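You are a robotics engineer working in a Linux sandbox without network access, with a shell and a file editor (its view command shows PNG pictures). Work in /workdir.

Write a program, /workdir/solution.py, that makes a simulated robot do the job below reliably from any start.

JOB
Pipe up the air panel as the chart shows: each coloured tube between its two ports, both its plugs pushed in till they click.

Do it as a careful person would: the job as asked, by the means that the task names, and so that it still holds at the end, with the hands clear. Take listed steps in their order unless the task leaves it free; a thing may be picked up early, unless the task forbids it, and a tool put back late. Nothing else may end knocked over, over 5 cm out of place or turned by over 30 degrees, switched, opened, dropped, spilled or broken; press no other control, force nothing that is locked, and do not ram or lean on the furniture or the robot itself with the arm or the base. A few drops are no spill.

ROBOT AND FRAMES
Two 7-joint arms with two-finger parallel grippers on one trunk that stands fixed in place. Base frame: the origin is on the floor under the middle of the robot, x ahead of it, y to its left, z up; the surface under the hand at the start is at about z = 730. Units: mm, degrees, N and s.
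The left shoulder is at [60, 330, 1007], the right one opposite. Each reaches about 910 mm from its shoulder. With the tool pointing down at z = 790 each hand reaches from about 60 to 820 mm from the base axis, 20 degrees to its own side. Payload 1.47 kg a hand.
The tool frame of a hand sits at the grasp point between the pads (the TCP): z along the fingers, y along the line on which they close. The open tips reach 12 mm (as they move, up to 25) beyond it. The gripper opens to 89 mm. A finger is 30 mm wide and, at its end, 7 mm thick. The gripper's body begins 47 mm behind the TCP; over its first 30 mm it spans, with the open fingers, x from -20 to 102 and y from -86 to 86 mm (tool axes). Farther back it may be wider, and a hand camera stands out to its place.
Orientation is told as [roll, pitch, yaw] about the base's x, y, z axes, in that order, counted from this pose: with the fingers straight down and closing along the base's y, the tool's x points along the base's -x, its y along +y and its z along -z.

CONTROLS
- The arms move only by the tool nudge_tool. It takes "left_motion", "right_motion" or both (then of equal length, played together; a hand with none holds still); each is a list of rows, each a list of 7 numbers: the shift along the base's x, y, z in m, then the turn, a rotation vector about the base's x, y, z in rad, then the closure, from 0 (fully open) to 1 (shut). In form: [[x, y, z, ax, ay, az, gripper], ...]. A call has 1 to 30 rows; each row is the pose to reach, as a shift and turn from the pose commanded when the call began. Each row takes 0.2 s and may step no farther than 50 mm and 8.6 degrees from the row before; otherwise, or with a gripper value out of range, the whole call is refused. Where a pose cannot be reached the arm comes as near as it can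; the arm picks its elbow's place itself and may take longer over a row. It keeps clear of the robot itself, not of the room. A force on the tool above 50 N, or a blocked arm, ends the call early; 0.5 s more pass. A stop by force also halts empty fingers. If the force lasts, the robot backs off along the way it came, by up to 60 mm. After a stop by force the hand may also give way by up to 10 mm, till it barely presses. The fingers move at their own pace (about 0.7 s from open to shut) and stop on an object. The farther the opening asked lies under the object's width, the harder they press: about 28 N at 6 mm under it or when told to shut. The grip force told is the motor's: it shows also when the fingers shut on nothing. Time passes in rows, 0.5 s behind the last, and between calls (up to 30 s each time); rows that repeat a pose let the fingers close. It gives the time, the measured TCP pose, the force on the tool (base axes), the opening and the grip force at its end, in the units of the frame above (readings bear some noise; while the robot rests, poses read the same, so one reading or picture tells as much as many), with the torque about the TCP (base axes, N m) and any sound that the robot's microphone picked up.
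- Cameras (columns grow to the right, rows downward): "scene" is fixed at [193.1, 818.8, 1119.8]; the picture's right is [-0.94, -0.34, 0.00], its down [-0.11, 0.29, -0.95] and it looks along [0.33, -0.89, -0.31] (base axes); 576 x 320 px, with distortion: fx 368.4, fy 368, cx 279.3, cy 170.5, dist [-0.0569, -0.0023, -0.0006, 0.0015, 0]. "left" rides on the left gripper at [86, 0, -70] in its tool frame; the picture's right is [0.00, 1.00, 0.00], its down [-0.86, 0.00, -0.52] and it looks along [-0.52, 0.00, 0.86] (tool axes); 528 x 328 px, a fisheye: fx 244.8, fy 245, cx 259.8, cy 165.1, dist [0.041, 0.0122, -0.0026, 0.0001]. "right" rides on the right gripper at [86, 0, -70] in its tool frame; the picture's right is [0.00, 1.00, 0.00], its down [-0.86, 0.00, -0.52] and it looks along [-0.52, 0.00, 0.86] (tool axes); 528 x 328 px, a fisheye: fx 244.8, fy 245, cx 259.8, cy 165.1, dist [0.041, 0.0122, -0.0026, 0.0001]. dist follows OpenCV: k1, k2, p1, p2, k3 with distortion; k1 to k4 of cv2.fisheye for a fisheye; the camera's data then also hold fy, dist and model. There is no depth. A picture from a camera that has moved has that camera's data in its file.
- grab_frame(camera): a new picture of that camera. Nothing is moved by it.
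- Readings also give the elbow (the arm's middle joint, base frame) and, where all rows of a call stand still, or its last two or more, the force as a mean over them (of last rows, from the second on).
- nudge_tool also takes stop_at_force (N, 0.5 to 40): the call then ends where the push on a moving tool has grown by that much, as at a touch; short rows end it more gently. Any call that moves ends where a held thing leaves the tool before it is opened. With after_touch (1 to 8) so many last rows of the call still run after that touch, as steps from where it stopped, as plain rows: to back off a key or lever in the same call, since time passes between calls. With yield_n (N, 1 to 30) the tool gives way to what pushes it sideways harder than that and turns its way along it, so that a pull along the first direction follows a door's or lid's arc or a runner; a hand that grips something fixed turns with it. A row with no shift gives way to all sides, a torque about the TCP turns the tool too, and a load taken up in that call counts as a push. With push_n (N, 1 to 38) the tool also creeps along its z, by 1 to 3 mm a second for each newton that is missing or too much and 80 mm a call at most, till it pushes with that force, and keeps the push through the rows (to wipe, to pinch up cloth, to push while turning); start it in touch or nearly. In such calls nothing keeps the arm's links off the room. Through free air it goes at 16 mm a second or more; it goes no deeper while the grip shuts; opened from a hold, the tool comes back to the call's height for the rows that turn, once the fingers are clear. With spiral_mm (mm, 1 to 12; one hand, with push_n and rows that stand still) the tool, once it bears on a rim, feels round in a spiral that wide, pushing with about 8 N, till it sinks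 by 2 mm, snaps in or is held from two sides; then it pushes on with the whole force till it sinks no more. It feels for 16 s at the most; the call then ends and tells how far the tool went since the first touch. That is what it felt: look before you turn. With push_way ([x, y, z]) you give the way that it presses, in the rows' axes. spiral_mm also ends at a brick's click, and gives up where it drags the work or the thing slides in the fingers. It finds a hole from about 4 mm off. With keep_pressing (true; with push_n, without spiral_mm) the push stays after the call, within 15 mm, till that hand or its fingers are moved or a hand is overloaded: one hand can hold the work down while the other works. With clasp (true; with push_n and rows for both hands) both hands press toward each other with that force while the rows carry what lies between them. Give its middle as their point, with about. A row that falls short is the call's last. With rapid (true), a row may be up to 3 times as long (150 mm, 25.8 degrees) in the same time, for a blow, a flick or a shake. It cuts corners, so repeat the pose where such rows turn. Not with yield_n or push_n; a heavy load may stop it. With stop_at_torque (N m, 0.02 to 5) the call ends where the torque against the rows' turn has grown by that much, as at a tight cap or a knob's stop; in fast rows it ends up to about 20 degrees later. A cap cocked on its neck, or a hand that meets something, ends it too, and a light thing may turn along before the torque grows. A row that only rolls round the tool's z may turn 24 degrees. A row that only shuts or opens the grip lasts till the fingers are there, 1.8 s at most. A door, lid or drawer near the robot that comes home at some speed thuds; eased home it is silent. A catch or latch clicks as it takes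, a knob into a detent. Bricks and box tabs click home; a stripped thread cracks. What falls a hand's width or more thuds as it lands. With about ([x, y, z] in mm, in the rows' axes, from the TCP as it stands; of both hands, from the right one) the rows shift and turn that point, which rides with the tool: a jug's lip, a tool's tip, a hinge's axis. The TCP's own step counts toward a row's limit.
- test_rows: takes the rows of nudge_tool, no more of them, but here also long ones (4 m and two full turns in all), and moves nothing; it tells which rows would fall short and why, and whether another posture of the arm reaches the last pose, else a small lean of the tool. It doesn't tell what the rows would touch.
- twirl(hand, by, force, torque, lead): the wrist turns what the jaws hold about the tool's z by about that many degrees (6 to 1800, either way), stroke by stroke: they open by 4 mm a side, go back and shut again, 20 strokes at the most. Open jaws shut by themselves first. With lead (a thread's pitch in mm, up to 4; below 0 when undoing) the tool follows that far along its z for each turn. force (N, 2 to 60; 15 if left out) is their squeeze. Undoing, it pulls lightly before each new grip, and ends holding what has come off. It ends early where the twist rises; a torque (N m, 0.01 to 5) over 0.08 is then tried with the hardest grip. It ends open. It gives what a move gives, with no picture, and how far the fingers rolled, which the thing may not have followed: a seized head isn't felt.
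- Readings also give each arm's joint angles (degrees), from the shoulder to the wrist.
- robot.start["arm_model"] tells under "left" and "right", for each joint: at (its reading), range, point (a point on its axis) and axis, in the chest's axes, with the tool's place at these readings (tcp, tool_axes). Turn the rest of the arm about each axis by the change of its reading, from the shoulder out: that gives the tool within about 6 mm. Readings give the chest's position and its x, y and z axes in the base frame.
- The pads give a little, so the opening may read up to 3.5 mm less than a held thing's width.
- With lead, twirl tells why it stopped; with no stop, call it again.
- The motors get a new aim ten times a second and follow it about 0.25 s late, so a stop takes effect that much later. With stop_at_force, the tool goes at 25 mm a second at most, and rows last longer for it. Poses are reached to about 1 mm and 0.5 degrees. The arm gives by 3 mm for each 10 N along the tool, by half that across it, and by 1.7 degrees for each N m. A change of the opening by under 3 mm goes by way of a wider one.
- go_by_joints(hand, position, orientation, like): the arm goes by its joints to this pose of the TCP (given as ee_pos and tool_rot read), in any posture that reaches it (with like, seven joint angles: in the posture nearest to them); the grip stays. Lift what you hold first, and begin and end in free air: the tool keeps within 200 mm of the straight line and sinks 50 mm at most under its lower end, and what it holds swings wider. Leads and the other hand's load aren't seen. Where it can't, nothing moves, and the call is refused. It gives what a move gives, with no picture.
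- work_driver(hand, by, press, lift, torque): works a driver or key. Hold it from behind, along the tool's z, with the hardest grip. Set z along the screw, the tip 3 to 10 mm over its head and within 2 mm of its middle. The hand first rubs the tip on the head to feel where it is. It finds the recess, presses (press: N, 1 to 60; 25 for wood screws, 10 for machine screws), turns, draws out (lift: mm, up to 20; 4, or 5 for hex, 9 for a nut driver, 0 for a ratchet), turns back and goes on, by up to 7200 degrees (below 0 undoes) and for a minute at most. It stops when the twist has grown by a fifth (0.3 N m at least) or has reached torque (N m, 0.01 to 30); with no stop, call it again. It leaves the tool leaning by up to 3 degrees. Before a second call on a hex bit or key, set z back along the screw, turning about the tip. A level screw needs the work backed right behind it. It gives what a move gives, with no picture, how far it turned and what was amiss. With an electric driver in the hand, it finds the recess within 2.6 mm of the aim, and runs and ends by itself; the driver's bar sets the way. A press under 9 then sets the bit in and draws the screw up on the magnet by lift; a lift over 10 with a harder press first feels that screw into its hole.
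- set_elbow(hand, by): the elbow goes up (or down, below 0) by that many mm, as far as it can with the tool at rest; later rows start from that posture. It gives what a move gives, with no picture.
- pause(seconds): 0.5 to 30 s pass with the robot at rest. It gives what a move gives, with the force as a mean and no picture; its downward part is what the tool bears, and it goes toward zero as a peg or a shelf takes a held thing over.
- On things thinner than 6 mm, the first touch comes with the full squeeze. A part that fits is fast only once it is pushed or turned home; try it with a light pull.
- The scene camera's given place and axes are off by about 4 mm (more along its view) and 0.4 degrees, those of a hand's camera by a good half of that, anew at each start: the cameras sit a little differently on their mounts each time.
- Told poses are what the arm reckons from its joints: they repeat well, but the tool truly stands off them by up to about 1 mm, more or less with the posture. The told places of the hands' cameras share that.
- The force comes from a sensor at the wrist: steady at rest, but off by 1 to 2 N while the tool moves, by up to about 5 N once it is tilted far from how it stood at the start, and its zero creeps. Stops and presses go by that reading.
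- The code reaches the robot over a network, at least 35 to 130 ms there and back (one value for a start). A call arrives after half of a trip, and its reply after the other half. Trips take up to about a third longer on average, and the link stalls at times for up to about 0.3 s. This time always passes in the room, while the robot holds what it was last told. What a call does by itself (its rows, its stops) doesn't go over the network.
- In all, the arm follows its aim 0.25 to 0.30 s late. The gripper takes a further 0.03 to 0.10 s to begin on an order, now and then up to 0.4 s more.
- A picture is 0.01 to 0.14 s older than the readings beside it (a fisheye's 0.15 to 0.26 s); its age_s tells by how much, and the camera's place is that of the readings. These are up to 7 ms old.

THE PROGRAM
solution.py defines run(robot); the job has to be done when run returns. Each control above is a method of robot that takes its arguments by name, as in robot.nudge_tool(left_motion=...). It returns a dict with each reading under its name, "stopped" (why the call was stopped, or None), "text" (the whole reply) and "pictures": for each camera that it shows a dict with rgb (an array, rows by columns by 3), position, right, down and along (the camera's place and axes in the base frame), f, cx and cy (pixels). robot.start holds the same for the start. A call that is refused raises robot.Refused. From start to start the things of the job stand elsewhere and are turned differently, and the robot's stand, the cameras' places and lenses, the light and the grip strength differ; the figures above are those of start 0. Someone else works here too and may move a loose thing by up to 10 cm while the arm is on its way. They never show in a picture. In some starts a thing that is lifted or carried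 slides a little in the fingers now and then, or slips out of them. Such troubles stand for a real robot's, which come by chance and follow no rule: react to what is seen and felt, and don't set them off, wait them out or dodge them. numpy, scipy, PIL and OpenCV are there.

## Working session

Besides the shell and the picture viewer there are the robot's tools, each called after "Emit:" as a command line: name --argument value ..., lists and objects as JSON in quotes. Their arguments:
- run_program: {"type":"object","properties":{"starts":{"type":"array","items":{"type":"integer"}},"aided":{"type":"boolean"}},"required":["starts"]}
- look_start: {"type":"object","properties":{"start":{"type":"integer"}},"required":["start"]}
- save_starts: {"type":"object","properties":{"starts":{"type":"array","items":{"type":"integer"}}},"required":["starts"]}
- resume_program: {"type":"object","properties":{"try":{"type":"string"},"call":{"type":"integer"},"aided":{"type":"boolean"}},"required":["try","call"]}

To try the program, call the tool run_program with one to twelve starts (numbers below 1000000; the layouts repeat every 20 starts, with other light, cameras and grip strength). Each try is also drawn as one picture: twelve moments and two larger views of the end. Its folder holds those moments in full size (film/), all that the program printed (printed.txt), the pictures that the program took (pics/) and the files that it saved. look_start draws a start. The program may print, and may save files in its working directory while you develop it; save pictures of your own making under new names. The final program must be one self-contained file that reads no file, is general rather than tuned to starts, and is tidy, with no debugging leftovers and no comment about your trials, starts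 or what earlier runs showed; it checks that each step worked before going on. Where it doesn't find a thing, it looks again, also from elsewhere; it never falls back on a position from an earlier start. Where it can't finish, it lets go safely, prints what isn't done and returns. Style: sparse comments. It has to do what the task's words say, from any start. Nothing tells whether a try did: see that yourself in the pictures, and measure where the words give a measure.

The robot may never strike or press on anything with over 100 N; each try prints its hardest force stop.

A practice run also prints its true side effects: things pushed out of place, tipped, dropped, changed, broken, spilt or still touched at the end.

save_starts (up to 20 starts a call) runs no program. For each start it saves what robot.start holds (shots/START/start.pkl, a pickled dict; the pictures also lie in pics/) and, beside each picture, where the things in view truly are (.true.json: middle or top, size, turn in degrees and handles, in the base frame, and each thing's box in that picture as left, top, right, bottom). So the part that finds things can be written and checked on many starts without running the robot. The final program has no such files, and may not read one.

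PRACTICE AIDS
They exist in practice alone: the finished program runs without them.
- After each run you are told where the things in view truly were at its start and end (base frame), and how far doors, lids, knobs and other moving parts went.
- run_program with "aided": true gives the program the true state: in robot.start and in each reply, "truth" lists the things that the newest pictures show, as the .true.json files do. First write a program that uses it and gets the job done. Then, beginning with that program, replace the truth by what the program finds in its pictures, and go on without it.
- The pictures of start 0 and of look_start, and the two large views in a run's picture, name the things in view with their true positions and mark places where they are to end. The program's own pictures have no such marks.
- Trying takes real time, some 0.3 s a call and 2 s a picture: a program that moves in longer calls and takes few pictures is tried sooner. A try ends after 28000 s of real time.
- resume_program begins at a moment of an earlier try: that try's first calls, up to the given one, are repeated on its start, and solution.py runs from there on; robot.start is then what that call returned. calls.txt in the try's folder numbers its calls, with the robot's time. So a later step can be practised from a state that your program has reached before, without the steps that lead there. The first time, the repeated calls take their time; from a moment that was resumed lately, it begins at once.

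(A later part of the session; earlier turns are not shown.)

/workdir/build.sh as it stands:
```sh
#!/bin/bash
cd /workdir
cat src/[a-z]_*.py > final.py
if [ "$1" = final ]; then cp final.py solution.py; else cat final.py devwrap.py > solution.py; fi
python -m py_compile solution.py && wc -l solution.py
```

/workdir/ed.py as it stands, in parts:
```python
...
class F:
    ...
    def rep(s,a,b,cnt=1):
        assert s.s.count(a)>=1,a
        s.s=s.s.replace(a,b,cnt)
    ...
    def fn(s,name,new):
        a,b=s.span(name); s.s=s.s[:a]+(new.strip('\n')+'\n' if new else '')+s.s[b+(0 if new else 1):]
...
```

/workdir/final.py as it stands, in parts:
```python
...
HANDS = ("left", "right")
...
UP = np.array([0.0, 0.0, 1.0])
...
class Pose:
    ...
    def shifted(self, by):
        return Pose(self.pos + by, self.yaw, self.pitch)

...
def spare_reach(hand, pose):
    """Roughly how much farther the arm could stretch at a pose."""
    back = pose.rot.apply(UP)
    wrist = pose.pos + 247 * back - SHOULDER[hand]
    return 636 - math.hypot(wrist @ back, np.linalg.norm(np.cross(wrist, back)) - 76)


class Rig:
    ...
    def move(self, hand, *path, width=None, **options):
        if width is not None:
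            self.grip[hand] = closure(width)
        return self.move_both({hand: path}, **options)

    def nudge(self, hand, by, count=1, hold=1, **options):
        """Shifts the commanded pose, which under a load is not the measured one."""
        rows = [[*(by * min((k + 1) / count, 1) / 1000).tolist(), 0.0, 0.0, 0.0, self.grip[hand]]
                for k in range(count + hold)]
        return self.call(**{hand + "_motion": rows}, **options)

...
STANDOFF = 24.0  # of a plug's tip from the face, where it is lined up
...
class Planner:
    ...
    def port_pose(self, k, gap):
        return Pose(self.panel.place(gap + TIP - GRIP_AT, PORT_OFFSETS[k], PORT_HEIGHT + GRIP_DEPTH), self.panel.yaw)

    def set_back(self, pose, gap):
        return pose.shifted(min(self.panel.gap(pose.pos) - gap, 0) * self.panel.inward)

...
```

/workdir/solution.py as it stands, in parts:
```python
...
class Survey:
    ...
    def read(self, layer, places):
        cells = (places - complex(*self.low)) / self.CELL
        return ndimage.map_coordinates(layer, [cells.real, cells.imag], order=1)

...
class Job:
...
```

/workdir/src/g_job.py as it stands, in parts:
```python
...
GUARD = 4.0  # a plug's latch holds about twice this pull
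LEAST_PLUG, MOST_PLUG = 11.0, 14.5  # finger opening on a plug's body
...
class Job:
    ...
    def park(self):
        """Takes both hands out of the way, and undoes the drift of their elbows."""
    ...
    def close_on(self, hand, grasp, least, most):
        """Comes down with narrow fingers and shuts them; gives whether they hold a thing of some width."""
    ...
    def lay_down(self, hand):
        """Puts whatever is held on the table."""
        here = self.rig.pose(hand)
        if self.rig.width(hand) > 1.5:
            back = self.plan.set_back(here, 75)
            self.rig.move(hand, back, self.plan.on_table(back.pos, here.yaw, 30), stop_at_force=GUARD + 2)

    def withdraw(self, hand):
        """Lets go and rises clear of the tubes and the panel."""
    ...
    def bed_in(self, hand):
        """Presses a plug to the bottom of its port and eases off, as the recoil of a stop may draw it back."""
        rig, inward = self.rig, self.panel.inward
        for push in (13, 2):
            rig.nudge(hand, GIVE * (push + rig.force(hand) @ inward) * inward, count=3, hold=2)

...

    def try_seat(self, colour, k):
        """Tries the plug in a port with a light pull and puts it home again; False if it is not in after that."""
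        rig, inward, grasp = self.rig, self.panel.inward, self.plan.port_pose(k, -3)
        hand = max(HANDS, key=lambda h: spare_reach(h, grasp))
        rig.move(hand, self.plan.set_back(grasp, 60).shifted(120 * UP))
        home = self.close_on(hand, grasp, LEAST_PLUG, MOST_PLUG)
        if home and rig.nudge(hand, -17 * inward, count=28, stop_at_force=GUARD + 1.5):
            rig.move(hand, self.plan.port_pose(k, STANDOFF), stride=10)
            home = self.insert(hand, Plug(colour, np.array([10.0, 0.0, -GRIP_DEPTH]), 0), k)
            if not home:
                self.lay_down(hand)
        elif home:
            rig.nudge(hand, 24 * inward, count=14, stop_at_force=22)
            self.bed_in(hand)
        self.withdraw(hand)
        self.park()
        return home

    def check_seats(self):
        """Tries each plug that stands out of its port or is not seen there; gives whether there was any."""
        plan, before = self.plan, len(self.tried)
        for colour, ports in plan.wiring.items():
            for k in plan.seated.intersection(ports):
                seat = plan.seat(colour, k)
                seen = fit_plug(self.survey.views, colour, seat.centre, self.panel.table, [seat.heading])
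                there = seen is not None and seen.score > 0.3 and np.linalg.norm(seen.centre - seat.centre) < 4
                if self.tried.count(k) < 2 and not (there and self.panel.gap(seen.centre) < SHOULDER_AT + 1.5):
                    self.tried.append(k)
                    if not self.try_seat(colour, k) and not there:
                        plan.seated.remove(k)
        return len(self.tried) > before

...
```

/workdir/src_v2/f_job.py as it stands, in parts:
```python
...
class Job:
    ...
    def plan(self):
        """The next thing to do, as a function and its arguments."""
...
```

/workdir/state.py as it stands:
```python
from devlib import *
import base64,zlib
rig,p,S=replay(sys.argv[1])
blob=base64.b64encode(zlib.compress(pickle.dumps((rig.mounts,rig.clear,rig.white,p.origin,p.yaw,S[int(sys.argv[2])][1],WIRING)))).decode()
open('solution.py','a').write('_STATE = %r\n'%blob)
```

```bash
cd /workdir; cat src/d_plugs.py src/f_plan.py
```

```text
# ---------------------------------------------------------------- plugs and tubes

# A plug along its axis, from its middle: brass stem, coloured body, ferrule and the tube's first bit.
TIP, SHOULDER_AT, BACK, TAIL = 24.0, 12.0, -14.0, -24.0
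BODY_RADIUS = 6.5
TUBE_LENGTH = 420.0
STEP = 3.0  # between the points of a tube's run
PARTS = ((TAIL - 8, TAIL, 2.0), (TAIL, BACK, 3.8), (BACK, SHOULDER_AT, BODY_RADIUS), (SHOULDER_AT, TIP, 2.5))


@dataclass(eq=False)
class Plug:
    colour: str
    centre: np.ndarray
    heading: float
    rise: float = 0.0
    score: float = 0.0

    @property
    def axis(self):
        return unit(self.heading) * math.cos(math.radians(self.rise)) + UP * math.sin(math.radians(self.rise))

    def at(self, s):
        return self.centre + s * self.axis


@dataclass
class Tube:
    ends: list
    run: np.ndarray
    crossings: list = field(default_factory=list)  # index along the run, other colour, whether it lies on top

    def run_from(self, plug):
        return self.run if plug is self.ends[0] else self.run[::-1]

    def side(self, plug):
        """1 if the tube's bend makes this its left plug, -1 if its right one."""
        bend = self.run_from(plug)[30:-30]
        return 1 if np.cross(bend[:-1] - bend[0], bend[1:] - bend[0])[:, 2].sum() > 0 else -1

    def winding(self, plug):
        """By how many degrees the tube turns on its way to a plug."""
        run = self.run_from(plug)[::-2]
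        return wrap(np.diff([bearing(way) for way in np.diff(run, axis=0)])).sum()

    def tangle(self, plug):
        """How many crossings hold the tube when it is lifted by a plug."""
        above, count = set(), 0
        for _, colour, on_top in sorted(self.crossings, reverse=plug is not self.ends[0]):
            if on_top:
                above.add(colour)
            count += colour in above
        return count

    def points(self, plug=None, lead=0.0):
        """Points along the tube and round its plugs, but for the bit that is held so far behind a plug."""
        run = self.run
        if plug is not None:
            run = self.run_from(plug)
            run = run[np.abs(STEP * np.arange(len(run)) - lead) > (24 if lead else 12)]
        flanks = [end.at(s) + side * unit(end.heading + 90) for end in self.ends if lead or end is not plug
                  for s in np.arange(TAIL, TIP + 1, 4) for side in (-4.5, 4.5)]
        return np.concatenate([run, flanks])


class Patch:
    """The pixels of one view round a plug, to be compared with a drawing of it."""

    def __init__(self, view, colour, centre, radius=40.0):
        self.pos, self.colour = view.pos, colour
        self.pixel = np.linalg.norm(centre - view.pos) / view.focal[0]
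        u, v = view.project(centre)
        rows, cols = np.indices(view.clear.shape)
        near = (np.hypot(cols - u, rows - v) < radius / self.pixel) & (view.clear > 0.5)
        if self.pixel < 0.9:
            near &= (rows + cols) % 2 == 0
        self.rays = view.ray(np.stack([cols[near], rows[near]], -1))
        self.paint, self.brass = view.maps[colour][near], view.brass[near]
        others = np.max([view.maps[c][near] for c in CHROMA if c not in (colour, "yellow")], 0)
        self.weight = 1 - 0.8 * others

    def draw(self, plug):
        """How much of each pixel the tube, ferrule, body and stem cover."""
        axis, offset = plug.axis, self.pos - plug.centre
        cos = self.rays @ axis
        sin = np.sqrt(np.maximum(1 - cos * cos, 1e-3))
        side = np.abs(self.rays @ np.cross(axis, offset)) / sin
        along = (offset @ axis - cos * (self.rays @ offset)) / (sin * sin)
        soft = 2.2 * self.pixel
        covers = []
        for start, end, radius in PARTS:
            cap = np.sqrt(np.maximum(radius ** 2 - side ** 2, 0)) * np.abs(cos) / sin
            inside = (np.minimum(along - start, end - along) + cap) * sin
            covers.append(np.clip((radius - side) / soft + 0.5, 0, 1) * np.clip(inside / soft + 0.5, 0, 1))
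        free = 1.0
        for k in range(4) if offset @ axis < 0 else range(3, -1, -1):
            covers[k], free = covers[k] * free, free * (1 - covers[k])
        return covers

    def misfit(self, plug):
        tube, _, body, stem = self.draw(plug)
        if self.colour == "yellow":
            return (self.paint - body - 0.7 * (tube + stem)) * self.weight
        return np.r_[(self.paint - body - 0.7 * tube) * self.weight, 1.5 * (self.brass - 0.8 * stem) * self.weight]

    def evidence(self, plug):
        """Sums for the share of the body and the stem that show, and of paint beside the plug."""
        tube, ferrule, body, stem = self.draw(plug)
        return np.array([[part @ (seen * self.weight), part @ self.weight] for part, seen in
                         ((body ** 2, self.paint), (stem ** 2, self.brass), (ferrule ** 2, self.paint))])


def fit_plug(views, colour, centre, table, headings=range(0, 360, 20)):
    """The pose of a plug near a place that best explains the pictures, with a score up to 1."""
    patches = [p for p in (Patch(v, colour, centre) for v in views) if len(p.rays) > 150]
    patches = sorted(patches, key=lambda p: p.pixel)[:4]
    if not patches:
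        return None
    lying = table + BODY_RADIUS

    def misfit(p, hold=1.0):
        plug = Plug(colour, p[:3], p[3], p[4])
        sunk = max(lying + 10 * abs(math.sin(math.radians(p[4]))) - p[2], 0)
        priors = [hold * 0.05 * (p[2] - lying), hold * 0.04 * p[4], sunk]
        return np.concatenate([patch.misfit(plug) for patch in patches] + [priors])

    def refine(p, hold=1.0):
        return least_squares(lambda d: misfit(p + d - 100, hold), np.full(5, 100.0), diff_step=2e-3,
                             x_scale=[1, 1, 1, 4, 4], max_nfev=12, xtol=1e-4, ftol=1e-3)

    starts = sorted((np.array([*(centre + unit(h)), h, 0.0]) for h in headings), key=lambda p: np.sum(misfit(p) ** 2))
    starts = starts[:1] + [p for p in starts if abs(wrap(p[3] - starts[0][3])) > 90][:1]
    start, fit = min(((p, refine(p)) for p in starts), key=lambda pair: pair[1].cost)
    pose = start + fit.x - 100
    if pose[2] < lying + 2.5 and abs(pose[4]) < 7:
        pose = pose + refine(pose, 200).x - 100
    plug = Plug(colour, pose[:3], wrap(pose[3]), pose[4])
    sums = sum(patch.evidence(plug) for patch in patches)
    body, stem, ferrule = sums[:, 0] / (sums[:, 1] + 1)
    plug.score = body * (0.5 + 0.5 * ramp(stem, 0.1, 0.45)) * (1 - 0.5 * ramp(ferrule, 0.5, 0.9))
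    return plug


class Survey:
    """Where each colour lies before the panel, seen from several places at once."""

    CELL = 2.0

    def __init__(self, views, panel, low, high):
        self.views, self.panel, self.low = views, panel, np.array(low, float)
        x, y = np.mgrid[low[0]:high[0]:self.CELL, low[1]:high[1]:self.CELL]
        self.grid = np.stack([x, y, np.full_like(x, panel.table)], -1)
        self.line, self.line_z, self.blob, self.blob_z = np.zeros((4, len(COLOURS), *x.shape), np.float32)
        disc = cv2.getStructuringElement(cv2.MORPH_ELLIPSE, (7, 7)).astype(np.float32)
        logs = [np.log(np.dstack([v.maps[c] for c in COLOURS]) + 0.06) for v in views]
        gap, offset = panel.gap(self.grid), panel.offset(self.grid)
        beside = (offset > PORT_OFFSETS[0] + 60) | (offset < PORT_OFFSETS[-1] - 70)
        self.beyond, before = gap > TABLE_DEPTH, (gap > 15) | beside
        for height in np.arange(3.0, 66.0, 3.5):
            points = self.grid + height * UP
            total, weights = 0.0, 0.0
            for view, log in zip(views, logs):
                pixels = view.project(points).astype(np.float32)
                weight = cv2.remap(view.clear, pixels, None, cv2.INTER_LINEAR)
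                weight *= np.minimum(330 ** 2 / np.sum((points - view.pos) ** 2, -1), 1) ** 1.5
                total = total + weight[..., None] * cv2.remap(log, pixels, None, cv2.INTER_LINEAR)
                weights = weights + weight
            seen = np.exp((total + 0.03 * math.log(0.06)) / (weights[..., None] + 0.03)) - 0.06
            seen *= before[..., None] * (1 - 0.002 * height)
            seen[self.beyond, -1] = 0
            for k in range(len(COLOURS)):
                layer = seen[..., k].astype(np.float32)
                for best, z, value in ((self.line, self.line_z, layer),
                                       (self.blob, self.blob_z, cv2.filter2D(layer, -1, disc / disc.sum()))):
                    z[k][value > best[k]] = height
                    np.maximum(best[k], value, out=best[k])

    def plugs(self, colour, count, skip=()):
        """The best plugs of a colour, leaving out those at the places to skip."""
        k = COLOURS.index(colour)
        blob = self.blob[k].copy()
        for place in skip:
            blob[np.linalg.norm((self.grid - place)[..., :2], axis=-1) < 20] = 0
        found = []
        for _ in range(count + 4):
            at = np.unravel_index(blob.argmax(), blob.shape)
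            if blob[at] < 0.25 or sum(p.score > 0.7 for p in found) >= count:
                break
            near = np.linalg.norm(self.grid - self.grid[at], axis=-1) < 14
            near &= (blob > 0.75 * blob[at]) & (np.abs(self.blob_z[k] - self.blob_z[k][at]) < 8)
            centre = self.grid[near].mean(0) + max(self.blob_z[k][near].mean(), BODY_RADIUS) * UP
            plug = fit_plug(self.views, colour, centre, self.panel.table)
            blob[np.linalg.norm(self.grid - self.grid[at], axis=-1) < 12] = 0
            if plug is None or plug.score < 0.4:
                continue
            for s in (-10, 0, 10):
                blob[np.linalg.norm((self.grid - plug.at(s))[..., :2], axis=-1) < 9] = 0
            if all(np.linalg.norm(plug.centre - place) > 11 for place in [*skip, *(p.centre for p in found)]):
                found.append(plug)
        return sorted(found, key=lambda p: -p.score)[:count]

    def follow(self, plug, length, worth):
        """The smooth line of a given length from a plug's tail that gathers the most worth, and how much."""
        bends = np.radians([0, 2, -2, 5, -5, 9, -9, 14, -14, 21, -21, 30, -30])
        paths = np.array([[complex(*plug.at(TAIL)[:2])]])
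        heading, score = np.radians([plug.heading + 180]), np.zeros(1)
        for _ in range(round(length / (2 * STEP))):
            heading = (heading[:, None] + bends).ravel()
            parent = np.arange(len(heading)) // len(bends)
            ahead = paths[parent, -1:] + np.outer(np.exp(1j * heading), [STEP, 2 * STEP])
            score = (score[:, None] - 3.5 * bends ** 2).ravel() + self.read(worth, ahead).mean(1)
            order = np.argsort(-score)
            kinds = np.round(ahead[order, 1] / 1.5) + 1e4 * np.round(heading[order] / 0.1)
            keep = order[np.sort(np.unique(kinds, return_index=True)[1])[:300]]
            paths, heading, score = np.hstack([paths[parent[keep]], ahead[keep]]), heading[keep], score[keep]
        height = ndimage.median_filter(self.read(self.line_z[COLOURS.index(plug.colour)], paths[0]), 15)
        return np.stack([paths[0].real, paths[0].imag, self.panel.table + height], -1), score[0]

    def read(self, layer, places):
        cells = (places - complex(*self.low)) / self.CELL
        return ndimage.map_coordinates(layer, [cells.real, cells.imag], order=1)

    def tube(self, ends):
        """The tube that runs from the plugs that were found; a missing second plug is guessed."""
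        line = self.line[COLOURS.index(ends[0].colour)]
        worth = np.maximum(ramp(line - 0.7 * ndimage.median_filter(line, 9), 0.05, 0.6), 0.25 * self.beyond)
        if len(ends) == 1:
            run = self.follow(ends[0], TUBE_LENGTH, worth)[0]
            heading = bearing(run[-1] - run[-5])
            return Tube([*ends, Plug(ends[0].colour, run[-1] - TAIL * unit(heading), heading)], run)
        rated = []
        for a, b in (ends, ends[::-1]):
            first, score = self.follow(a, TUBE_LENGTH / 2, worth)
            taken = cKDTree(first[:-8, :2]).query(self.grid[..., :2], distance_upper_bound=5)[0] < 5
            second, more = self.follow(b, TUBE_LENGTH / 2, worth * (1 - 0.7 * taken))
            rated.append((score + more, Tube([a, b], np.concatenate([first, second[-2::-1]]))))
        return max(rated, key=lambda pair: pair[0])[1]


def strip_along(run, i):
    """Places 1 mm apart on and beside 60 mm of a tube."""
    steps = np.clip(i + np.arange(-30, 31) / STEP, 0, len(run) - 1)
    line = np.stack([np.interp(steps, np.arange(len(run)), column) for column in run.T], -1)
    line[:, 2] = np.median(line[:, 2])
    across = np.cross(np.gradient(line, axis=0), UP)
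    across /= np.linalg.norm(across, axis=1, keepdims=True) + 1e-6
    return line[:, None] + across[:, None] * np.arange(-9, 10)[:, None]


def lies_on_top(views, strips):
    """Whether the first of two crossing tubes is the one whose colour runs on unbroken."""
    vote = 0.0
    for view in views:
        if min(view.sample(view.clear, strip).mean() for strip in strips) < 0.97:
            continue
        seen = np.array([view.sample(view.rgb, strip) for strip in strips], float)
        seen = (seen - np.median(seen, (0, 1, 2)))[:, :, 5:-5]
        strongest = np.linalg.norm(seen, axis=-1).argmax(-1)[..., None, None]
        inks = np.median(np.take_along_axis(seen, strongest, 2), (1, 2))
        first, second = ((one[20:-20] @ unmix).max(1).min() for one, unmix in zip(seen, np.linalg.pinv(inks).T))
        vote += (first - second) / np.linalg.norm(view.pos - strips[0][30, 9]) ** 4
    return vote > 0


def find_crossings(views, a, b):
    """Notes in two tubes where they cross, and which lies on top."""
    p, q = (tube.run[:, 0] + 1j * tube.run[:, 1] for tube in (a, b))
    r, s, apart = np.diff(p)[:, None], np.diff(q), q[:-1] - p[:-1, None]
    shares = np.array([(apart.conj() * way).imag for way in (s, r)]) / ((r.conj() * s).imag + 1e-9)
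    for i, j in zip(*np.nonzero(((shares >= 0) & (shares < 1)).all(0))):
        upper = lies_on_top(views, [strip_along(a.run, i), strip_along(b.run, j)])
        a.crossings.append((i, b.ends[0].colour, not upper))
        b.crossings.append((j, a.ends[0].colour, upper))


def fit_held(view, held):
    """A held plug's pose from a view set in the hand's own axes; None if its stem is not seen."""
    patch = Patch(view, held.colour, held.centre)
    across = np.abs(patch.rays[:, 1] / -patch.rays[:, 2] * (view.pos - held.centre)[2] + view.pos[1])
    patch.weight = (across < 5.0) * 1.0
    ahead = patch.rays[:, 0] / -patch.rays[:, 2] * (view.pos - held.centre)[2] + view.pos[0] - held.centre[0]
    patch.weight *= ahead < TIP + 14

    def plug_at(p):
        return Plug(held.colour, held.centre + p[:3], held.heading, held.rise + p[3])

    def misfit(p):
        plug = plug_at(p)
        if held.colour == "black":
            errors = 1.5 * (patch.brass - 0.8 * patch.draw(plug)[3]) * patch.weight
        else:
            errors = patch.misfit(plug)
        return np.r_[errors, p * [0.15, 1.0, 1.5, 0.6]]
< truncated lines 296-307 >
...e along a plug the fingers take it
GRIP_DEPTH = 20.0  # a held plug's axis lies so far beyond the TCP
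FINGER_LENGTH = 25.0
NARROW = 22.0  # finger opening among the tubes
SHOVE = 12.0  # as a last resort the fingers push other tubes aside by so much
CARRY_HEIGHT = 68.0
STANDOFF = 24.0  # of a plug's tip from the face, where it is lined up
TRAVEL = TIP - SHOULDER_AT
LEAN = -45.0  # of the hand from which a tube hangs
HANG = 491.0  # from that hand down to the far plug's tip


@dataclass
class Move:
    """One grip: on a plug, or on its tube a lead behind it; a landing is where the far plug is laid first."""
    hand: str
    plug: Plug
    grasp: Pose
    end: Pose
    port: int = None
    landing: Plug = None
    lead: float = 0.0


def footprint(points, pose):
    """How far points lie outside what the narrow fingers sweep on their way down to a pose."""
    q = (points - pose.pos) @ np.array([unit(pose.yaw), unit(pose.yaw + 90), UP]).T
    half = NARROW / 2 + np.interp(q[:, 2] + FINGER_LENGTH, [14, 18, 40, 55], [7, 13, 13, 30])
    return np.maximum(np.abs(q[:, 0]) - 15, np.abs(q[:, 1]) - half)


def crowding(room):
    """The cost of a grip with so much room round the fingers."""
    return 9 * max(11 - room, 0) + (1500 - 100 * room if room < 1.5 else 0)


def cheapest(pairs, count, stride=1):
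    return sorted(pairs, key=lambda pair: pair[0])[:count * stride:stride]


class Planner:
    """What is known of the work, and which move brings it on.

    The tubes lie woven through each other. So a tube is lifted by one plug till it hangs free and is laid
    down again on top of the rest; the held plug goes into its port, and the other one follows with the next
    move. A plug that the fingers cannot get at is first drawn into the open by its tube.
    """

    def __init__(self, panel, wiring):
        self.panel, self.wiring = panel, wiring
        self.seated, self.loose, self.tubes = set(), {}, {}
        self.setbacks = []

    # ---- poses and paths

    def seat(self, colour, k):
        return Plug(colour, self.panel.port(k) - SHOULDER_AT * self.panel.inward, self.panel.yaw, score=1.0)

    def grasp_pose(self, plug, yaw):
        facing = math.cos(math.radians(yaw - plug.heading))
        pose = Pose(plug.at(GRIP_AT), yaw, -float(np.clip(plug.rise, -25, 25)) * facing)
        pose.pos = pose.pos + pose.rot.apply(GRIP_DEPTH * UP)
        lowest = pose.pos[2] + pose.rot.apply([[-15, 0, -FINGER_LENGTH], [15, 0, -FINGER_LENGTH]])[:, 2].min()
        return pose.shifted(max(self.panel.table + 1.2 - lowest, 0) * UP)

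    def on_table(self, place, yaw, height=BODY_RADIUS + GRIP_DEPTH):
        return Pose(np.r_[place[:2], self.panel.table + height], yaw)

    def port_pose(self, k, gap):
        return Pose(self.panel.place(gap + TIP - GRIP_AT, PORT_OFFSETS[k], PORT_HEIGHT + GRIP_DEPTH), self.panel.yaw)

    def set_back(self, pose, gap):
        return pose.shifted(min(self.panel.gap(pose.pos) - gap, 0) * self.panel.inward)

    def carry_path(self, start, end):
        """Over the tubes from one pose to another, away from the panel."""
        height = self.panel.table + CARRY_HEIGHT + GRIP_DEPTH
        lifted = start.shifted(max(height - start.pos[2], 0) * UP)
        over = end.shifted((height - end.pos[2]) * UP)
        return [lifted, *(self.set_back(lifted.toward(over, share), 90) for share in (0.2, 0.8)), over, end]

    def touch_pose(self, landing):
        return Pose(np.r_[landing.at(50)[:2], self.panel.table + HANG], landing.heading, LEAN)

    def route(self, move, start):
        """A move's path in three parts: drawing the tube out, laying it down, and closing in on the end."""
        if move.lead:
            return self.pinch_route(move, start)
        if move.landing is None:
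            return self.carry_path(start, move.end), [], []
        touch = self.touch_pose(move.landing)
        lift = [start.shifted(70 * UP)]
        middle = self.set_back(start, 120).pos
        outward = (middle - SHOULDER[move.hand]) * [1, 1, 0]
        for height, lean in ((190, 0), (310, 0.3), (420, 0.65), (HANG + 35, 1)):
            pose = Pose(np.r_[middle[:2], self.panel.table + height], 0.5 * bearing(outward), lean * LEAN)
            while spare_reach(move.hand, pose) < 25:
                pose = pose.shifted(-0.03 * outward)
            lift.append(pose)
        drawn = Pose(touch.pos - 170 * (unit(touch.yaw) + UP), touch.yaw, LEAN / 3)
        *laying, end = self.carry_path(drawn, move.end)
        return [*lift, touch.shifted(35 * UP)], [touch, *laying], [end]

    def pinch_route(self, move, start):
        height = move.lead + 60
        if self.anchor(move.plug.colour) is not None:
            height = min(height, max(330 - move.lead, 60))
        behind = unit(move.landing.heading)
        top = move.end.shifted(height * UP + max(height - 50, 20) * behind)
        glide = [top.shifted(-30 * UP), move.end.shifted(8 * UP)]
        return [self.set_back(start.shifted(height * UP), 70), top], glide, [move.end]

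    def path(self, move):
        path = [move.grasp.shifted(70 * UP), move.grasp, *itertools.chain(*self.route(move, move.grasp))]
        return path if move.port is None else [*path, self.port_pose(move.port, -TRAVEL - 6)]

    def loop(self, colour):
        """Where a tube will run once both its plugs are in."""
        a, b = PORT_OFFSETS[list(self.wiring[colour])]
        bulge = 0.5 * math.sqrt(max(400 ** 2 - 1.2 * (a - b) ** 2, 0))
        return np.array([self.panel.place(36 + 4 * bulge * t * (1 - t), a + (b - a) * t * t * (3 - 2 * t))
                         for t in np.linspace(0, 1, 80)])

    # ---- what is in the way

    def others(self, *colours):
        return np.concatenate([np.zeros((1, 3))] + [t.points() for c, t in self.tubes.items() if c not in colours])

    def room(self, plug, pose, lead=0.0, without=None):
        points = np.concatenate([self.others(plug.colour, without), self.tubes[plug.colour].points(plug, lead)])
        return footprint(points, pose).min()

    def is_open(self, hand, pose):
        """Whether a hand can stand at a pose: in reach, and clear of the panel."""
        if spare_reach(hand, pose) < 0 or not -75 < pose.yaw * SIDE[hand] < 215:
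            return False
        fingers = pose.pos + pose.rot.apply([[x, y, -FINGER_LENGTH] for x in (-15, 15) for y in (-18, 18)])
        body = pose.pos + pose.rot.apply([[x, y, 50] for x in (20, -105) for y in (-55, 55)])
        return self.panel.gap(fingers).min() > 16 and self.panel.gap(body).min() > -8

    def troubles(self, colour, place):
        return sum(c == colour and np.linalg.norm((at - place)[:2]) < 25 for c, at in self.setbacks)

    # ---- choosing

    def anchor(self, colour):
        """The tail of a tube's plug that is already in."""
        return next((self.seat(colour, k).at(TAIL) for k in self.wiring[colour] if k in self.seated), None)

    def ports_for(self, plug):
        """A plug's port and the tube's other one, such that the tube keeps its bend and gets no twist."""
        ports = self.wiring[plug.colour]
        if self.anchor(plug.colour) is not None:
            return ports if ports[1] in self.seated else ports[::-1]
        return ports[::self.tubes[plug.colour].side(plug)]

    def takers(self, k):
        return [hand for hand in HANDS if spare_reach(hand, self.port_pose(k, -TRAVEL - 6)) > 0]

    def sites(self, colour, k, anchor):
        """Places from which a plug can be taken to its port, each with a cost for how crowded it is."""
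        things, takers = cKDTree(self.others(colour)[:, :2]), self.takers(k)
        side = 1 if k == self.wiring[colour][0] else -1
        sites = []
        for gap, offset, swing in itertools.product(range(90, 271, 20), range(-480, 481, 15), (0, 40, 80)):
            site = Plug(colour, self.panel.place(gap, offset, BODY_RADIUS), self.panel.yaw + side * swing)
            if site.centre[0] < 330 or self.panel.gap(site.at(-70)) > TABLE_DEPTH:
                continue
            if anchor is not None:
                apart = site.centre - anchor
                if apart @ self.panel.leftward * side < 80 + 1.5 * swing or np.linalg.norm(apart) > 330:
                    continue
            pose = self.on_table(site.centre, site.heading)
            if not any(spare_reach(hand, pose) > 40 and site.heading * SIDE[hand] > -50 for hand in takers):
                continue
            room = things.query([site.at(s)[:2] for s in (-35, -10, 15)])[0].min()
            cost = 8 * max(50 - room, 0) + 0.2 * abs(offset - PORT_OFFSETS[k]) + 0.3 * swing + 0.1 * gap
            sites.append((cost, site))
        return cheapest(sites, len(sites))

    def plug_moves(self, plug, sites):
        """Moves by the plug itself: to its port, or to a place from where it gets there."""
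        colour, anchor = plug.colour, self.anchor(plug.colour)
        k, other = self.ports_for(plug)
        side = 1 if k == self.wiring[colour][0] else -1
        heading = wrap(plug.heading)
        untwisted = self.tubes[colour].winding(plug) + 180 * side
        if abs(heading) > 110 and heading * untwisted < 0 and anchor is not None:
            heading -= math.copysign(360, heading)
        for hand, flip in itertools.product(HANDS, (0, 180, -180)):
            grasp = self.grasp_pose(plug, heading + flip)
            room = self.room(plug, grasp)
            if room < -SHOVE / 2 or not self.is_open(hand, grasp):
                continue
            cost = 350 * self.troubles(colour, grasp.pos) + 0.5 * abs(grasp.yaw) + crowding(room)
            cost += max(60 - spare_reach(hand, grasp), 0)
            if not flip and hand in self.takers(k):
                end = self.port_pose(k, STANDOFF)
                if anchor is not None:
                    yield cost, Move(hand, plug, grasp, end, k)
                    continue
                landings = ((extra, site) for extra, site in sites(colour, other, k)
                            if self.is_open(hand, self.touch_pose(site)))
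                for extra, landing in itertools.islice(landings, 0, 12, 4):
                    yield cost + extra, Move(hand, plug, grasp, end, k, landing)
                continue
            relays = []
            for extra, site in sites(colour, k, None if anchor is None else other):
                end, far = self.on_table(site.centre, site.heading + flip), np.linalg.norm(site.centre - plug.centre)
                landing = None
                if anchor is None and far > 130:
                    landing = replace(site, centre=site.centre - 110 * side * self.panel.leftward)
                    if flip or site.heading != self.panel.yaw or not self.is_open(hand, self.touch_pose(landing)):
                        continue
                if self.is_open(hand, end):
                    relays.append((cost + extra + 500, Move(hand, plug, grasp, end, None, landing)))
                if len(relays) == 12:
                    break
            yield from relays[::4]

    def pinch_moves(self, plug, sites):
        """Moves that draw a plug into the open by its tube."""
        colour, anchor = plug.colour, self.anchor(plug.colour)
        k, other = self.ports_for(plug)
        run = self.tubes[colour].run_from(plug)
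        for hand, flip in itertools.product(HANDS, (0, 180)):
            pinches = []
            for i in range(9, 100, 4):
                lead, heading = STEP * i, bearing(run[i - 4] - run[i + 4]) + flip
                yaw = 70 * SIDE[hand] + wrap(heading - 70 * SIDE[hand])
                grasp = self.on_table(run[i], yaw, FINGER_LENGTH + 0.5)
                if run[i, 2] > self.panel.table + 16 or self.panel.gap(run[i]) > TABLE_DEPTH - 5:
                    continue
                room = self.room(plug, grasp, lead)
                if room > -SHOVE and self.is_open(hand, grasp):
                    cost = 350 * self.troubles(colour, grasp.pos) + 0.5 * abs(yaw) + crowding(room)
                    pinches.append((cost + abs(lead - 50), grasp, lead))
            for cost, grasp, lead in cheapest(pinches, 2, 2):
                draws = []
                for extra, site in sites(colour, k, None if anchor is None else other):
                    end = self.on_table(site.at(TAIL - lead), site.heading + flip * SIDE[hand], FINGER_LENGTH + 3)
                    far = np.linalg.norm(site.centre - plug.centre)
                    if far < 30 or self.panel.gap(end.pos) > TABLE_DEPTH or not self.is_open(hand, end):
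                        continue
                    move = Move(hand, plug, grasp, end, None, site, lead)
                    top = self.pinch_route(move, grasp)[0][-1].pos - FINGER_LENGTH * UP
                    if anchor is None or max(np.linalg.norm([top, end.pos] - anchor, axis=1)) < 390 - lead:
                        draws.append((cost + extra + 0.3 * far + 700, move))
                    if len(draws) == 40:
                        break
                yield from cheapest(draws, 2, 5)

    def is_blocked(self, plug, without):
        grasp = self.grasp_pose(plug, wrap(plug.heading))
        return self.room(plug, grasp, without=without) < 1.5 or not any(self.is_open(h, grasp) for h in HANDS)

    def hindrance(self, colour):
        """How much a tube, once it is in, would lie in the way of those that are still to do."""
        if self.anchor(colour) is not None:
            return -700
        loop, cost = cKDTree(self.loop(colour)[:, :2]), 0
        for other, plugs in self.loose.items():
            if other == colour or not plugs or loop.query(self.tubes[other].points()[:, :2])[0].min() > 25:
                continue
            covered = [loop.query(p.at(GRIP_AT)[:2])[0] < 38 or self.is_blocked(p, colour) for p in plugs]
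            cost += 120 + 60 * sum(covered)
            if all(covered):
                run, rest = self.tubes[other].run, cKDTree(self.others(colour, other)[:, :2])
                bare = np.minimum(loop.query(run[:, :2])[0], rest.query(run[:, :2])[0]) > 27
                bare &= (self.panel.gap(run) > 50) & (self.panel.gap(run) < TABLE_DEPTH)
                cost += 300 + 1200 * ramp(STEP * bare.sum(), 160, 40)
        return cost

    def moves(self):
        """Every move that might bring the work on, best first."""
        @functools.cache
        def sites(colour, k, anchored):
            return self.sites(colour, k, None if anchored is None else self.seat(colour, anchored).at(TAIL))

        rated = []
        for colour, tube in self.tubes.items():
            free = [end for end in tube.ends if end in self.loose[colour] or end.score == 0]
            base = self.hindrance(colour) if free else 0
            for plug in free:
                found = self.plug_moves(plug, sites) if plug.score else ()
                hold = 130 * tube.tangle(plug) ** 2
                rated += [(base + hold + cost, move) for cost, move in (*found, *self.pinch_moves(plug, sites))]
        return [move for _, move in cheapest(rated, 60)]
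```

```bash
cd /workdir; cat > /tmp/e1.py <<'EOF'
from ed import F
with F('src/g_job.py') as f:
    f.fn('try_seat', '''    def try_seat(self, k):
        """Whether the plug in a port holds a light pull, or None if none is felt; a loose one is laid down."""
        rig, inward, grasp = self.rig, self.panel.inward, self.plan.port_pose(k, -3)
        hand, holds = max(HANDS, key=lambda h: spare_reach(h, grasp)), None
        rig.move(hand, self.plan.set_back(grasp, 60).shifted(120 * UP))
        if self.close_on(hand, grasp, LEAST_PLUG, MOST_PLUG):
            holds = not rig.nudge(hand, -17 * inward, count=28, stop_at_force=GUARD + 1.5)
            if holds:
                rig.nudge(hand, 24 * inward, count=14, stop_at_force=22)
                self.bed_in(hand)
            else:
                rig.move(hand, self.plan.port_pose(k, STANDOFF), stride=10)
                self.lay_down(hand)
        self.withdraw(hand)
        self.park()
        return holds
''')
    f.rep('''                    if not self.try_seat(colour, k) and not there:
''','''                    holds = self.try_seat(k)
                    if not (there if holds is None else holds):
''')
EOF
cat ed.py; PYTHONPATH=. python /tmp/e1.py; sed -n '/def try_seat/,/def next_move/p' src/g_job.py; ls runs | tail -20; cat brief.sh
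```

```text
import re
class F:
    def __init__(s,p): s.p=p; s.s=open(p).read()
    def __enter__(s): return s
    def __exit__(s,t,*a):
        if t is None: open(s.p,'w').write(s.s)
    def rep(s,a,b,cnt=1):
        assert s.s.count(a)>=1,a
        s.s=s.s.replace(a,b,cnt)
    def span(s,name):
        m=re.search(r'^    def %s\(.*?(?=\n    def |\n    @|\n    # ----|\n\n[^ \n]|\Z)'%name,s.s,re.S|re.M); assert m,name
        return m.start(),m.end()
    def fn(s,name,new):
        a,b=s.span(name); s.s=s.s[:a]+(new.strip('\n')+'\n' if new else '')+s.s[b+(0 if new else 1):]
    def before(s,name,new):
        a,b=s.span(name); s.s=s.s[:a]+new.strip('\n')+'\n\n'+s.s[a:]
    def try_seat(self, k):
        """Whether the plug in a port holds a light pull, or None if none is felt; a loose one is laid down."""
        rig, inward, grasp = self.rig, self.panel.inward, self.plan.port_pose(k, -3)
        hand, holds = max(HANDS, key=lambda h: spare_reach(h, grasp)), None
        rig.move(hand, self.plan.set_back(grasp, 60).shifted(120 * UP))
        if self.close_on(hand, grasp, LEAST_PLUG, MOST_PLUG):
            holds = not rig.nudge(hand, -17 * inward, count=28, stop_at_force=GUARD + 1.5)
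            if holds:
                rig.nudge(hand, 24 * inward, count=14, stop_at_force=22)
                self.bed_in(hand)
            else:
                rig.move(hand, self.plan.port_pose(k, STANDOFF), stride=10)
                self.lay_down(hand)
        self.withdraw(hand)
        self.park()
        return holds

    def check_seats(self):
        """Tries each plug that stands out of its port or is not seen there; gives whether there was any."""
        plan, before = self.plan, len(self.tried)
        for colour, ports in plan.wiring.items():
            for k in plan.seated.intersection(ports):
                seat = plan.seat(colour, k)
                seen = fit_plug(self.survey.views, colour, seat.centre, self.panel.table, [seat.heading])
                there = seen is not None and seen.score > 0.3 and np.linalg.norm(seen.centre - seat.centre) < 4
                if self.tried.count(k) < 2 and not (there and self.panel.gap(seen.centre) < SHOULDER_AT + 1.5):
                    self.tried.append(k)
                    holds = self.try_seat(k)
                    if not (there if holds is None else holds):
                        plan.seated.remove(k)
        return len(self.tried) > before

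    def next_move(self):
015_start32
015_start34
015_start35
015_start36
015_start38
015_start44
015_start49
016_start15
016_start17
016_start2
016_start6
017_start15
018_start0
018_start11
018_start13
018_start18
018_start4
018_start9
019_start9
020_start4
#!/bin/bash
# per run: one line per move
for d in runs/$1*; do echo "== $d $(grep -E '^END|DEV CAP' $d/log.txt | tr '\n' ' ') moves $(grep -c '^PLAN' $d/log.txt) pinches $(grep '^PLAN' $d/log.txt | grep -vc 'lead 0 ') $(grep SURVEY $d/log.txt | tail -1 | sed 's/.*seated//')"
awk '/^SURVEY/{n=$2} /^PLAN/{p=$0; shown=0} /False|-> None|PLAN None|SHORT|REFUSED|Error|Traceback|odd|FAULT|thud|slip|left the/{ if ($0 !~ /^      test/ && $0 !~ /carry_out/) { if(!shown && $0 !~ /odd/){print n, p; shown=1} print "   " n " " $0} }' $d/log.txt | cut -c1-${2:-150}; done
```

```bash
cd /workdir; grep SURVEY runs/015_start31/log.txt | tail -3; tail -5 runs/015_start31/calls.txt; sed -n '/def replay/,/^def /p' devlib.py; ls runs/015_start31 | head -30
```

```text
SURVEY 11 call 347 views 4 seated [1, 2, 4, 5, 6, 7, 8, 9]
SURVEY 12 call 380 views 4 seated [1, 2, 3, 4, 5, 6, 7, 8, 9]
SURVEY 13 call 409 views 4 seated [0, 1, 2, 3, 4, 5, 6, 7, 8, 9]
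405 860.7 s grab_frame
406 862.7 s nudge_tool
407 862.8 s grab_frame
408 862.9 s grab_frame
409 867.5 s nudge_tool
def replay(d):
    """rig, panel, {survey no: (views, seated)} of a recorded run"""
    d='/workdir/runs/'+d
    R=pickle.load(open(d+'/rec.pkl','rb')); fs=sorted(f for f in glob.glob(d+'/pics/*.png') if 'scene' not in f)
    V={}; last=None; it=iter(fs[2:])
    for i,(n,s) in enumerate(R):
        if s=='refused': continue
        if n=='grab_frame':
            h=list(s['pictures'])[0]
            if h=='scene': continue
            f=next(it); assert h in f
            V[i+1]=(f,h,last[h+'_ee_pos'])
        elif 'left_ee_pos' in s: last=s
    vs=[loadv(*V[k]) for k in sorted(V)[:8]]
    v0=[loadv(f,h,[0,0,0]) for f,h in zip(fs[:2],HANDS)]
    for v in v0: v.tcp=v.pos-MOUNT@v.tool
    vs=v0+vs
    rig=Rig(Dummy); rig.calibrate(vs); p=find_panel(vs[:6]); p,rig.mounts=adjust(p,vs,rig.mounts)
    S={}
    for m in re.finditer(r'SURVEY (\d+) call (\d+) views (\d+) seated (\[.*?\])',open(d+'/log.txt').read()):
        ks=[k for k in sorted(V) if k<=int(m[2])][-int(m[3]):]
        S[int(m[1])]=([V[k] for k in ks],eval(m[4]))
    return rig,p,S
def survey_of(rig,p,entry):
calls.txt
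film
film.png
log.txt
pics
printed.txt
rec.pkl
solution.py
top01.png
top02.png
top03.png
top04.png
top05.png
top06.png
top07.png
top08.png
top09.png
top10.png
top11.png
top12.png
top13.png
```

```bash
cd /workdir; ./build.sh && python state.py 015_start31 13 && cat >> solution.py <<'EOF'
_cs = Job.check_seats
def _cs2(self):
    if not _T.get('forced'):
        _T['forced'] = 1
        for k in (0, 5, 9): self.try_seat(k)
        return True
    return _cs(self)
Job.check_seats = _cs2
EOF
python -m py_compile solution.py
```

```text
1486 solution.py
```

Emit:
resume_program --try "015_start31" --call 409

```text
start 31: the program ran to its end; ended at 955 s after 50 calls; force stops 0; side effects: none; picture: runs/021_start31/film.png
truly, at the start (base frame, mm): blue air tube middle [358.0, -100.0, 734.0]; blue plug middle [468.0, -22.0, 736.0], turned -74.0 degrees; blue plug middle [492.0, -109.0, 736.0], turned -76.0 degrees; red air tube middle [306.0, -169.0, 735.0]; red plug middle [425.0, -105.0, 736.0], turned -81.0 degrees; red plug middle [440.0, -194.0, 736.0], turned -81.0 degrees; yellow air tube middle [398.0, 283.0, 733.0]; yellow plug middle [530.0, 311.0, 736.0], turned -98.0 degrees; yellow plug middle [519.0, 221.0, 736.0], turned -98.0 degrees; green air tube middle [299.0, 187.0, 733.0]; green plug middle [431.0, 214.0, 736.0], turned -98.0 degrees; green plug middle [419.0, 125.0, 736.0], turned -98.0 degrees; black air tube middle [352.0, -93.0, 735.0]; black plug middle [488.0, -68.0, 736.0], turned -99.0 degrees; black plug middle [466.0, -159.0, 736.0], turned -97.0 degrees
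truly, at the end (base frame, mm): blue air tube middle [468.0, 233.0, 755.0]; blue plug middle [574.0, 380.0, 775.0], turned -89.0 degrees; blue plug middle [574.0, 95.0, 775.0], turned -90.0 degrees; red air tube middle [468.0, 152.0, 755.0]; red plug middle [574.0, 295.0, 775.0], turned -90.0 degrees; red plug middle [574.0, 10.0, 775.0], turned -89.0 degrees; yellow air tube middle [452.0, 122.0, 750.0]; yellow plug middle [574.0, 190.0, 775.0], turned -90.0 degrees; yellow plug middle [574.0, 50.0, 775.0], turned -90.0 degrees; green air tube middle [461.0, -146.0, 754.0]; green plug middle [574.0, -30.0, 775.0], turned -90.0 degrees; green plug middle [574.0, -270.0, 774.0], turned -90.0 degrees; black air tube middle [458.0, -133.0, 753.0]; black plug middle [574.0, -70.0, 775.0], turned -90.0 degrees; black plug middle [574.0, -140.0, 775.0], turned -90.0 degrees
```

```bash
cd /workdir; cut -c1-200 runs/021_start31/log.txt; cat runs/021_start31/printed.txt | tail -5
```

```text
SURVEY 1 call 7 views 4 seated [0, 1, 2, 3, 4, 5, 6, 7, 8, 9]
  tangle {}
PLAN None
    #8 t=879 l [524.9, 379.2, 913.6] [0.3, 0.3, 0.0] F [0.1, -0.2, 0.8] w 88.7 j [-79, 103, -140]   
    #9 t=881 l [557.2, 378.6, 855.6] [-0.2, 0.0, -0.5] F [0.4, -0.4, 0.6] w 21.5 j [-74, 95, -141]   
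    #10 t=884 l [557.7, 378.6, 793.8] [-0.3, 0.0, 0.0] F [-0.1, -0.1, 0.9] w 21.5 j [-74, 88, -139]   
    #11 t=885 l [557.2, 379.2, 793.5] [-0.2, 0.0, 0.1] F [-1.3, 2.1, 0.7] w 13.3 j [-74, 88, -139]   
    #12 t=887 l [557.1, 379.5, 793.6] [-0.2, -0.1, 0.1] F [0.0, 0.9, 0.6] w 12.8 j [-74, 88, -139]  stopped in row 6 (left hand): the force on the tool changed by as much 
    #13 t=889 l [557.7, 379.6, 793.1] [0.1, 0.7, 0.2] F [-3.6, 1.3, 1.6] w 12.8 j [-73, 88, -139]  stopped in row 7 (left hand): the force on the tool changed by as much 
    #14 t=890 l [557.7, 379.5, 793.0] [0.2, 0.5, 0.3] F [-13.5, 2.9, 2.9] w 12.8 j [-73, 88, -139]   
    #15 t=892 l [557.6, 379.3, 792.7] [0.1, 0.0, 0.4] F [0.8, 2.5, 0.7] w 12.8 j [-74, 88, -139]   
    #16 t=894 l [557.4, 378.4, 793.6] [0.1, 0.0, 0.4] F [0.1, -0.1, 0.7] w 24.4 j [-73, 88, -139]   
    #17 t=895 l [557.7, 378.6, 879.0] [0.1, -0.1, 0.4] F [0.1, -0.1, 0.6] w 24.4 j [-74, 97, -140]   
    #18 t=897 l [464.1, 378.5, 938.8] [-0.1, 0.0, -0.3] F [0.2, -0.2, 0.7] w 88.7 j [-89, 111, -138]   
  try_seat -> True 
    #20 t=902 l [524.0, 8.5, 913.6] [0.2, 0.3, 0.1] F [0.1, -0.2, 1.0] w 88.7 j [-22, 83, -111]   
    #21 t=903 l [556.8, 8.5, 855.9] [0.0, -0.1, -0.4] F [0.1, -0.2, 0.8] w 21.5 j [-18, 76, -114]   
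    #22 t=906 l [556.9, 8.9, 793.5] [0.0, -0.1, 0.0] F [0.2, 0.0, 0.8] w 21.5 j [-17, 71, -112]   
    #23 t=908 l [556.7, 9.4, 793.4] [0.0, 0.0, 0.1] F [-1.0, 1.6, 0.7] w 13.3 j [-17, 71, -112]   
    #24 t=910 l [556.3, 9.6, 793.5] [0.0, -0.1, 0.1] F [0.5, 0.8, 1.0] w 12.8 j [-17, 71, -112]  stopped in row 8 (left hand): the force on the tool changed by as much 
    #25 t=912 l [556.7, 9.5, 793.2] [0.3, 0.5, 0.1] F [0.0, 0.0, 0.7] w 12.8 j [-16, 71, -112]  stopped in row 8 (left hand): the force on the tool changed by as much 
    #26 t=914 l [556.7, 9.5, 793.3] [0.2, 0.7, 0.1] F [-12.3, 5.9, 3.1] w 12.8 j [-16, 71, -112]   
    #27 t=915 l [556.6, 9.6, 793.1] [0.0, 0.4, 0.1] F [-4.1, 2.0, 0.8] w 12.8 j [-17, 71, -112]   
    #28 t=917 l [556.6, 9.6, 793.1] [0.0, 0.5, 0.0] F [0.2, -0.2, 0.6] w 24.4 j [-17, 71, -112]   
    #29 t=919 l [558.7, 9.0, 880.2] [-0.1, -0.1, 0.0] F [0.0, 0.0, 0.5] w 24.4 j [-18, 77, -115]   
    #30 t=920 l [463.2, 10.2, 938.3] [-0.1, 0.0, 0.1] F [0.3, -0.4, 0.8] w 88.4 j [-29, 90, -107]   
  try_seat -> True 
    #32 t=925 r [523.7, -271.3, 913.8] [-0.1, -0.2, -0.1] F [-0.1, 0.0, -0.4] w 88.4 j [-70, 81, -157]   
    #33 t=926 r [556.7, -270.5, 855.6] [0.0, 0.1, -0.2] F [-0.3, -0.1, -0.2] w 22.3 j [-51, 63, -150]   
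    #34 t=929 r [556.5, -270.8, 794.2] [0.0, 0.1, -0.2] F [-0.5, 0.2, 0.1] w 22.3 j [-45, 55, -145]   
    #35 t=931 r [556.2, -270.4, 794.3] [0.2, 0.1, 0.1] F [0.3, 2.6, 0.1] w 12.8 j [-45, 55, -146]   
    #36 t=933 r [556.1, -270.4, 794.2] [0.3, -0.2, 0.2] F [-0.3, 1.0, 0.3] w 12.8 j [-45, 55, -146]  stopped in row 7 (right hand): the force on the tool changed by as muc 
    #37 t=935 r [557.2, -270.3, 793.2] [0.0, 1.0, 0.2] F [0.2, 2.6, 0.1] w 12.5 j [-44, 54, -146]  stopped in row 8 (right hand): the force on the tool changed by as muc 
    #38 t=936 r [557.2, -270.5, 793.2] [0.2, 1.1, 0.4] F [-14.1, 1.8, 4.2] w 12.5 j [-44, 54, -147]   
    #39 t=938 r [557.0, -270.5, 793.0] [0.4, 0.5, 0.3] F [-0.4, 3.3, -0.3] w 12.5 j [-45, 55, -146]   
    #40 t=939 r [557.7, -271.4, 794.1] [0.3, 0.0, -0.2] F [-0.4, 0.1, -0.1] w 24.4 j [-45, 55, -146]   
    #41 t=941 r [557.8, -271.0, 878.7] [-0.2, 0.1, -0.2] F [-0.6, 0.1, -0.3] w 24.4 j [-52, 65, -152]   
    #42 t=943 r [463.5, -271.4, 937.9] [0.2, 0.1, 0.2] F [-0.7, 0.3, 0.1] w 88.7 j [-100, 114, -150]   
  try_seat -> True 
SURVEY 2 call 50 views 4 seated [0, 1, 2, 3, 4, 5, 6, 7, 8, 9]
  tangle {}
PLAN None
  check_seats [] [0, 1, 2, 3, 4, 5, 6, 7, 8, 9]
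END real 113 s
```

```bash
cd /workdir; cp -r src src_v6; ./build.sh final; python - <<'EOF'
import ast,re
s=open('solution.py').read()
t=ast.parse(s)
names=set()
for n in ast.walk(t):
    if isinstance(n,(ast.FunctionDef,ast.ClassDef)): names.add(n.name)
    if isinstance(n,ast.Name) and isinstance(n.ctx,ast.Store): names.add(n.id)
    if isinstance(n,ast.Attribute) and isinstance(n.ctx,ast.Store): names.add(n.attr)
    if isinstance(n,(ast.Import,ast.ImportFrom)):
        for a in n.names: names.add(a.asname or a.name)
for n in sorted(names):
    if len(re.findall(r'\b%s\b'%re.escape(n),s))<2: print('once',n)
# unused args/locals
for f in ast.walk(t):
    if isinstance(f,ast.FunctionDef):
        loads={n.id for n in ast.walk(f) if isinstance(n,ast.Name) and isinstance(n.ctx,ast.Load)}
        st={n.id for n in ast.walk(f) if isinstance(n,ast.Name) and isinstance(n.ctx,ast.Store)}|{a.arg for a in f.args.args}
        u=st-loads-{'_','self'}
        if u: print(f.name,u)
print(max(map(len,s.splitlines())))
for i,l in enumerate(s.splitlines()):
    if re.search(r'open\(|print\(|truth|pickle|start \d|trial|run \d',l): print(i+1,l)
EOF
sed -n '/^def fit_held/,/^class Move/p' solution.py | tail -32
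```

```text
1348 solution.py
once on_plane
evidence {'tube'}
118
260         trial, fitted = unpack(p)
261         errors = [p[4:] / np.tile([0.3, 0.3, 0.3, 0.5, 0.5, 0.5], 2), [(trial.table - TABLE) / 1.0]]
265             errors.append((lens.project(trial.port(k)) - pixel) / 0.5)
788 def footprint(points, pose):
894         return footprint(points, pose).min()
896     def is_open(self, hand, pose):
956             if room < -SHOVE / 2 or not self.is_open(hand, grasp):
966                             if self.is_open(hand, self.touch_pose(site)))
976                     if flip or site.heading != self.panel.yaw or not self.is_open(hand, self.touch_pose(landing)):
978                 if self.is_open(hand, end):
998                 if room > -SHOVE and self.is_open(hand, grasp):
1006                     if far < 30 or self.panel.gap(end.pos) > TABLE_DEPTH or not self.is_open(hand, end):
1018         return self.room(plug, grasp, without=without) < 1.5 or not any(self.is_open(h, grasp) for h in HANDS)
1321             print("Not done: the panel's ports were not found.")
1325             print("Not done: the chart could not be read.")
1344             print(f"Not done: the {colours[k]} tube is not in port {PORT_NAMES[k]}.")

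    def look(self, hand):
        return self.prepare(self.snap(hand))

    def calibrate(self, views):
        """Learns each camera's place, blind parts and colour cast from pictures with open fingers."""
        for hand in HANDS:
            own = [v for v in views if v.hand == hand]
            self.mounts[hand], self.clear[hand] = (find_mount(own), MOUNT_AXES), find_clear(own)
            for view in own:
                view.clear = self.clear[hand]
            self.white[hand] = np.median([c for c in (v.table_colour() for v in own) if c is not None], 0)
        for view in views:
            self.prepare(view)


# ---------------------------------------------------------------- planning

GRIP_AT = -6.0  # where along a plug the fingers take it
GRIP_DEPTH = 20.0  # a held plug's axis lies so far beyond the TCP
FINGER_LENGTH = 25.0
NARROW = 22.0  # finger opening among the tubes
SHOVE = 12.0  # as a last resort the fingers push other tubes aside by so much
CARRY_HEIGHT = 68.0
STANDOFF = 24.0  # of a plug's tip from the face, where it is lined up
TRAVEL = TIP - SHOULDER_AT
LEAN = -45.0  # of the hand from which a tube hangs
HANG = 491.0  # from that hand down to the far plug's tip


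@dataclass
class Move:
```

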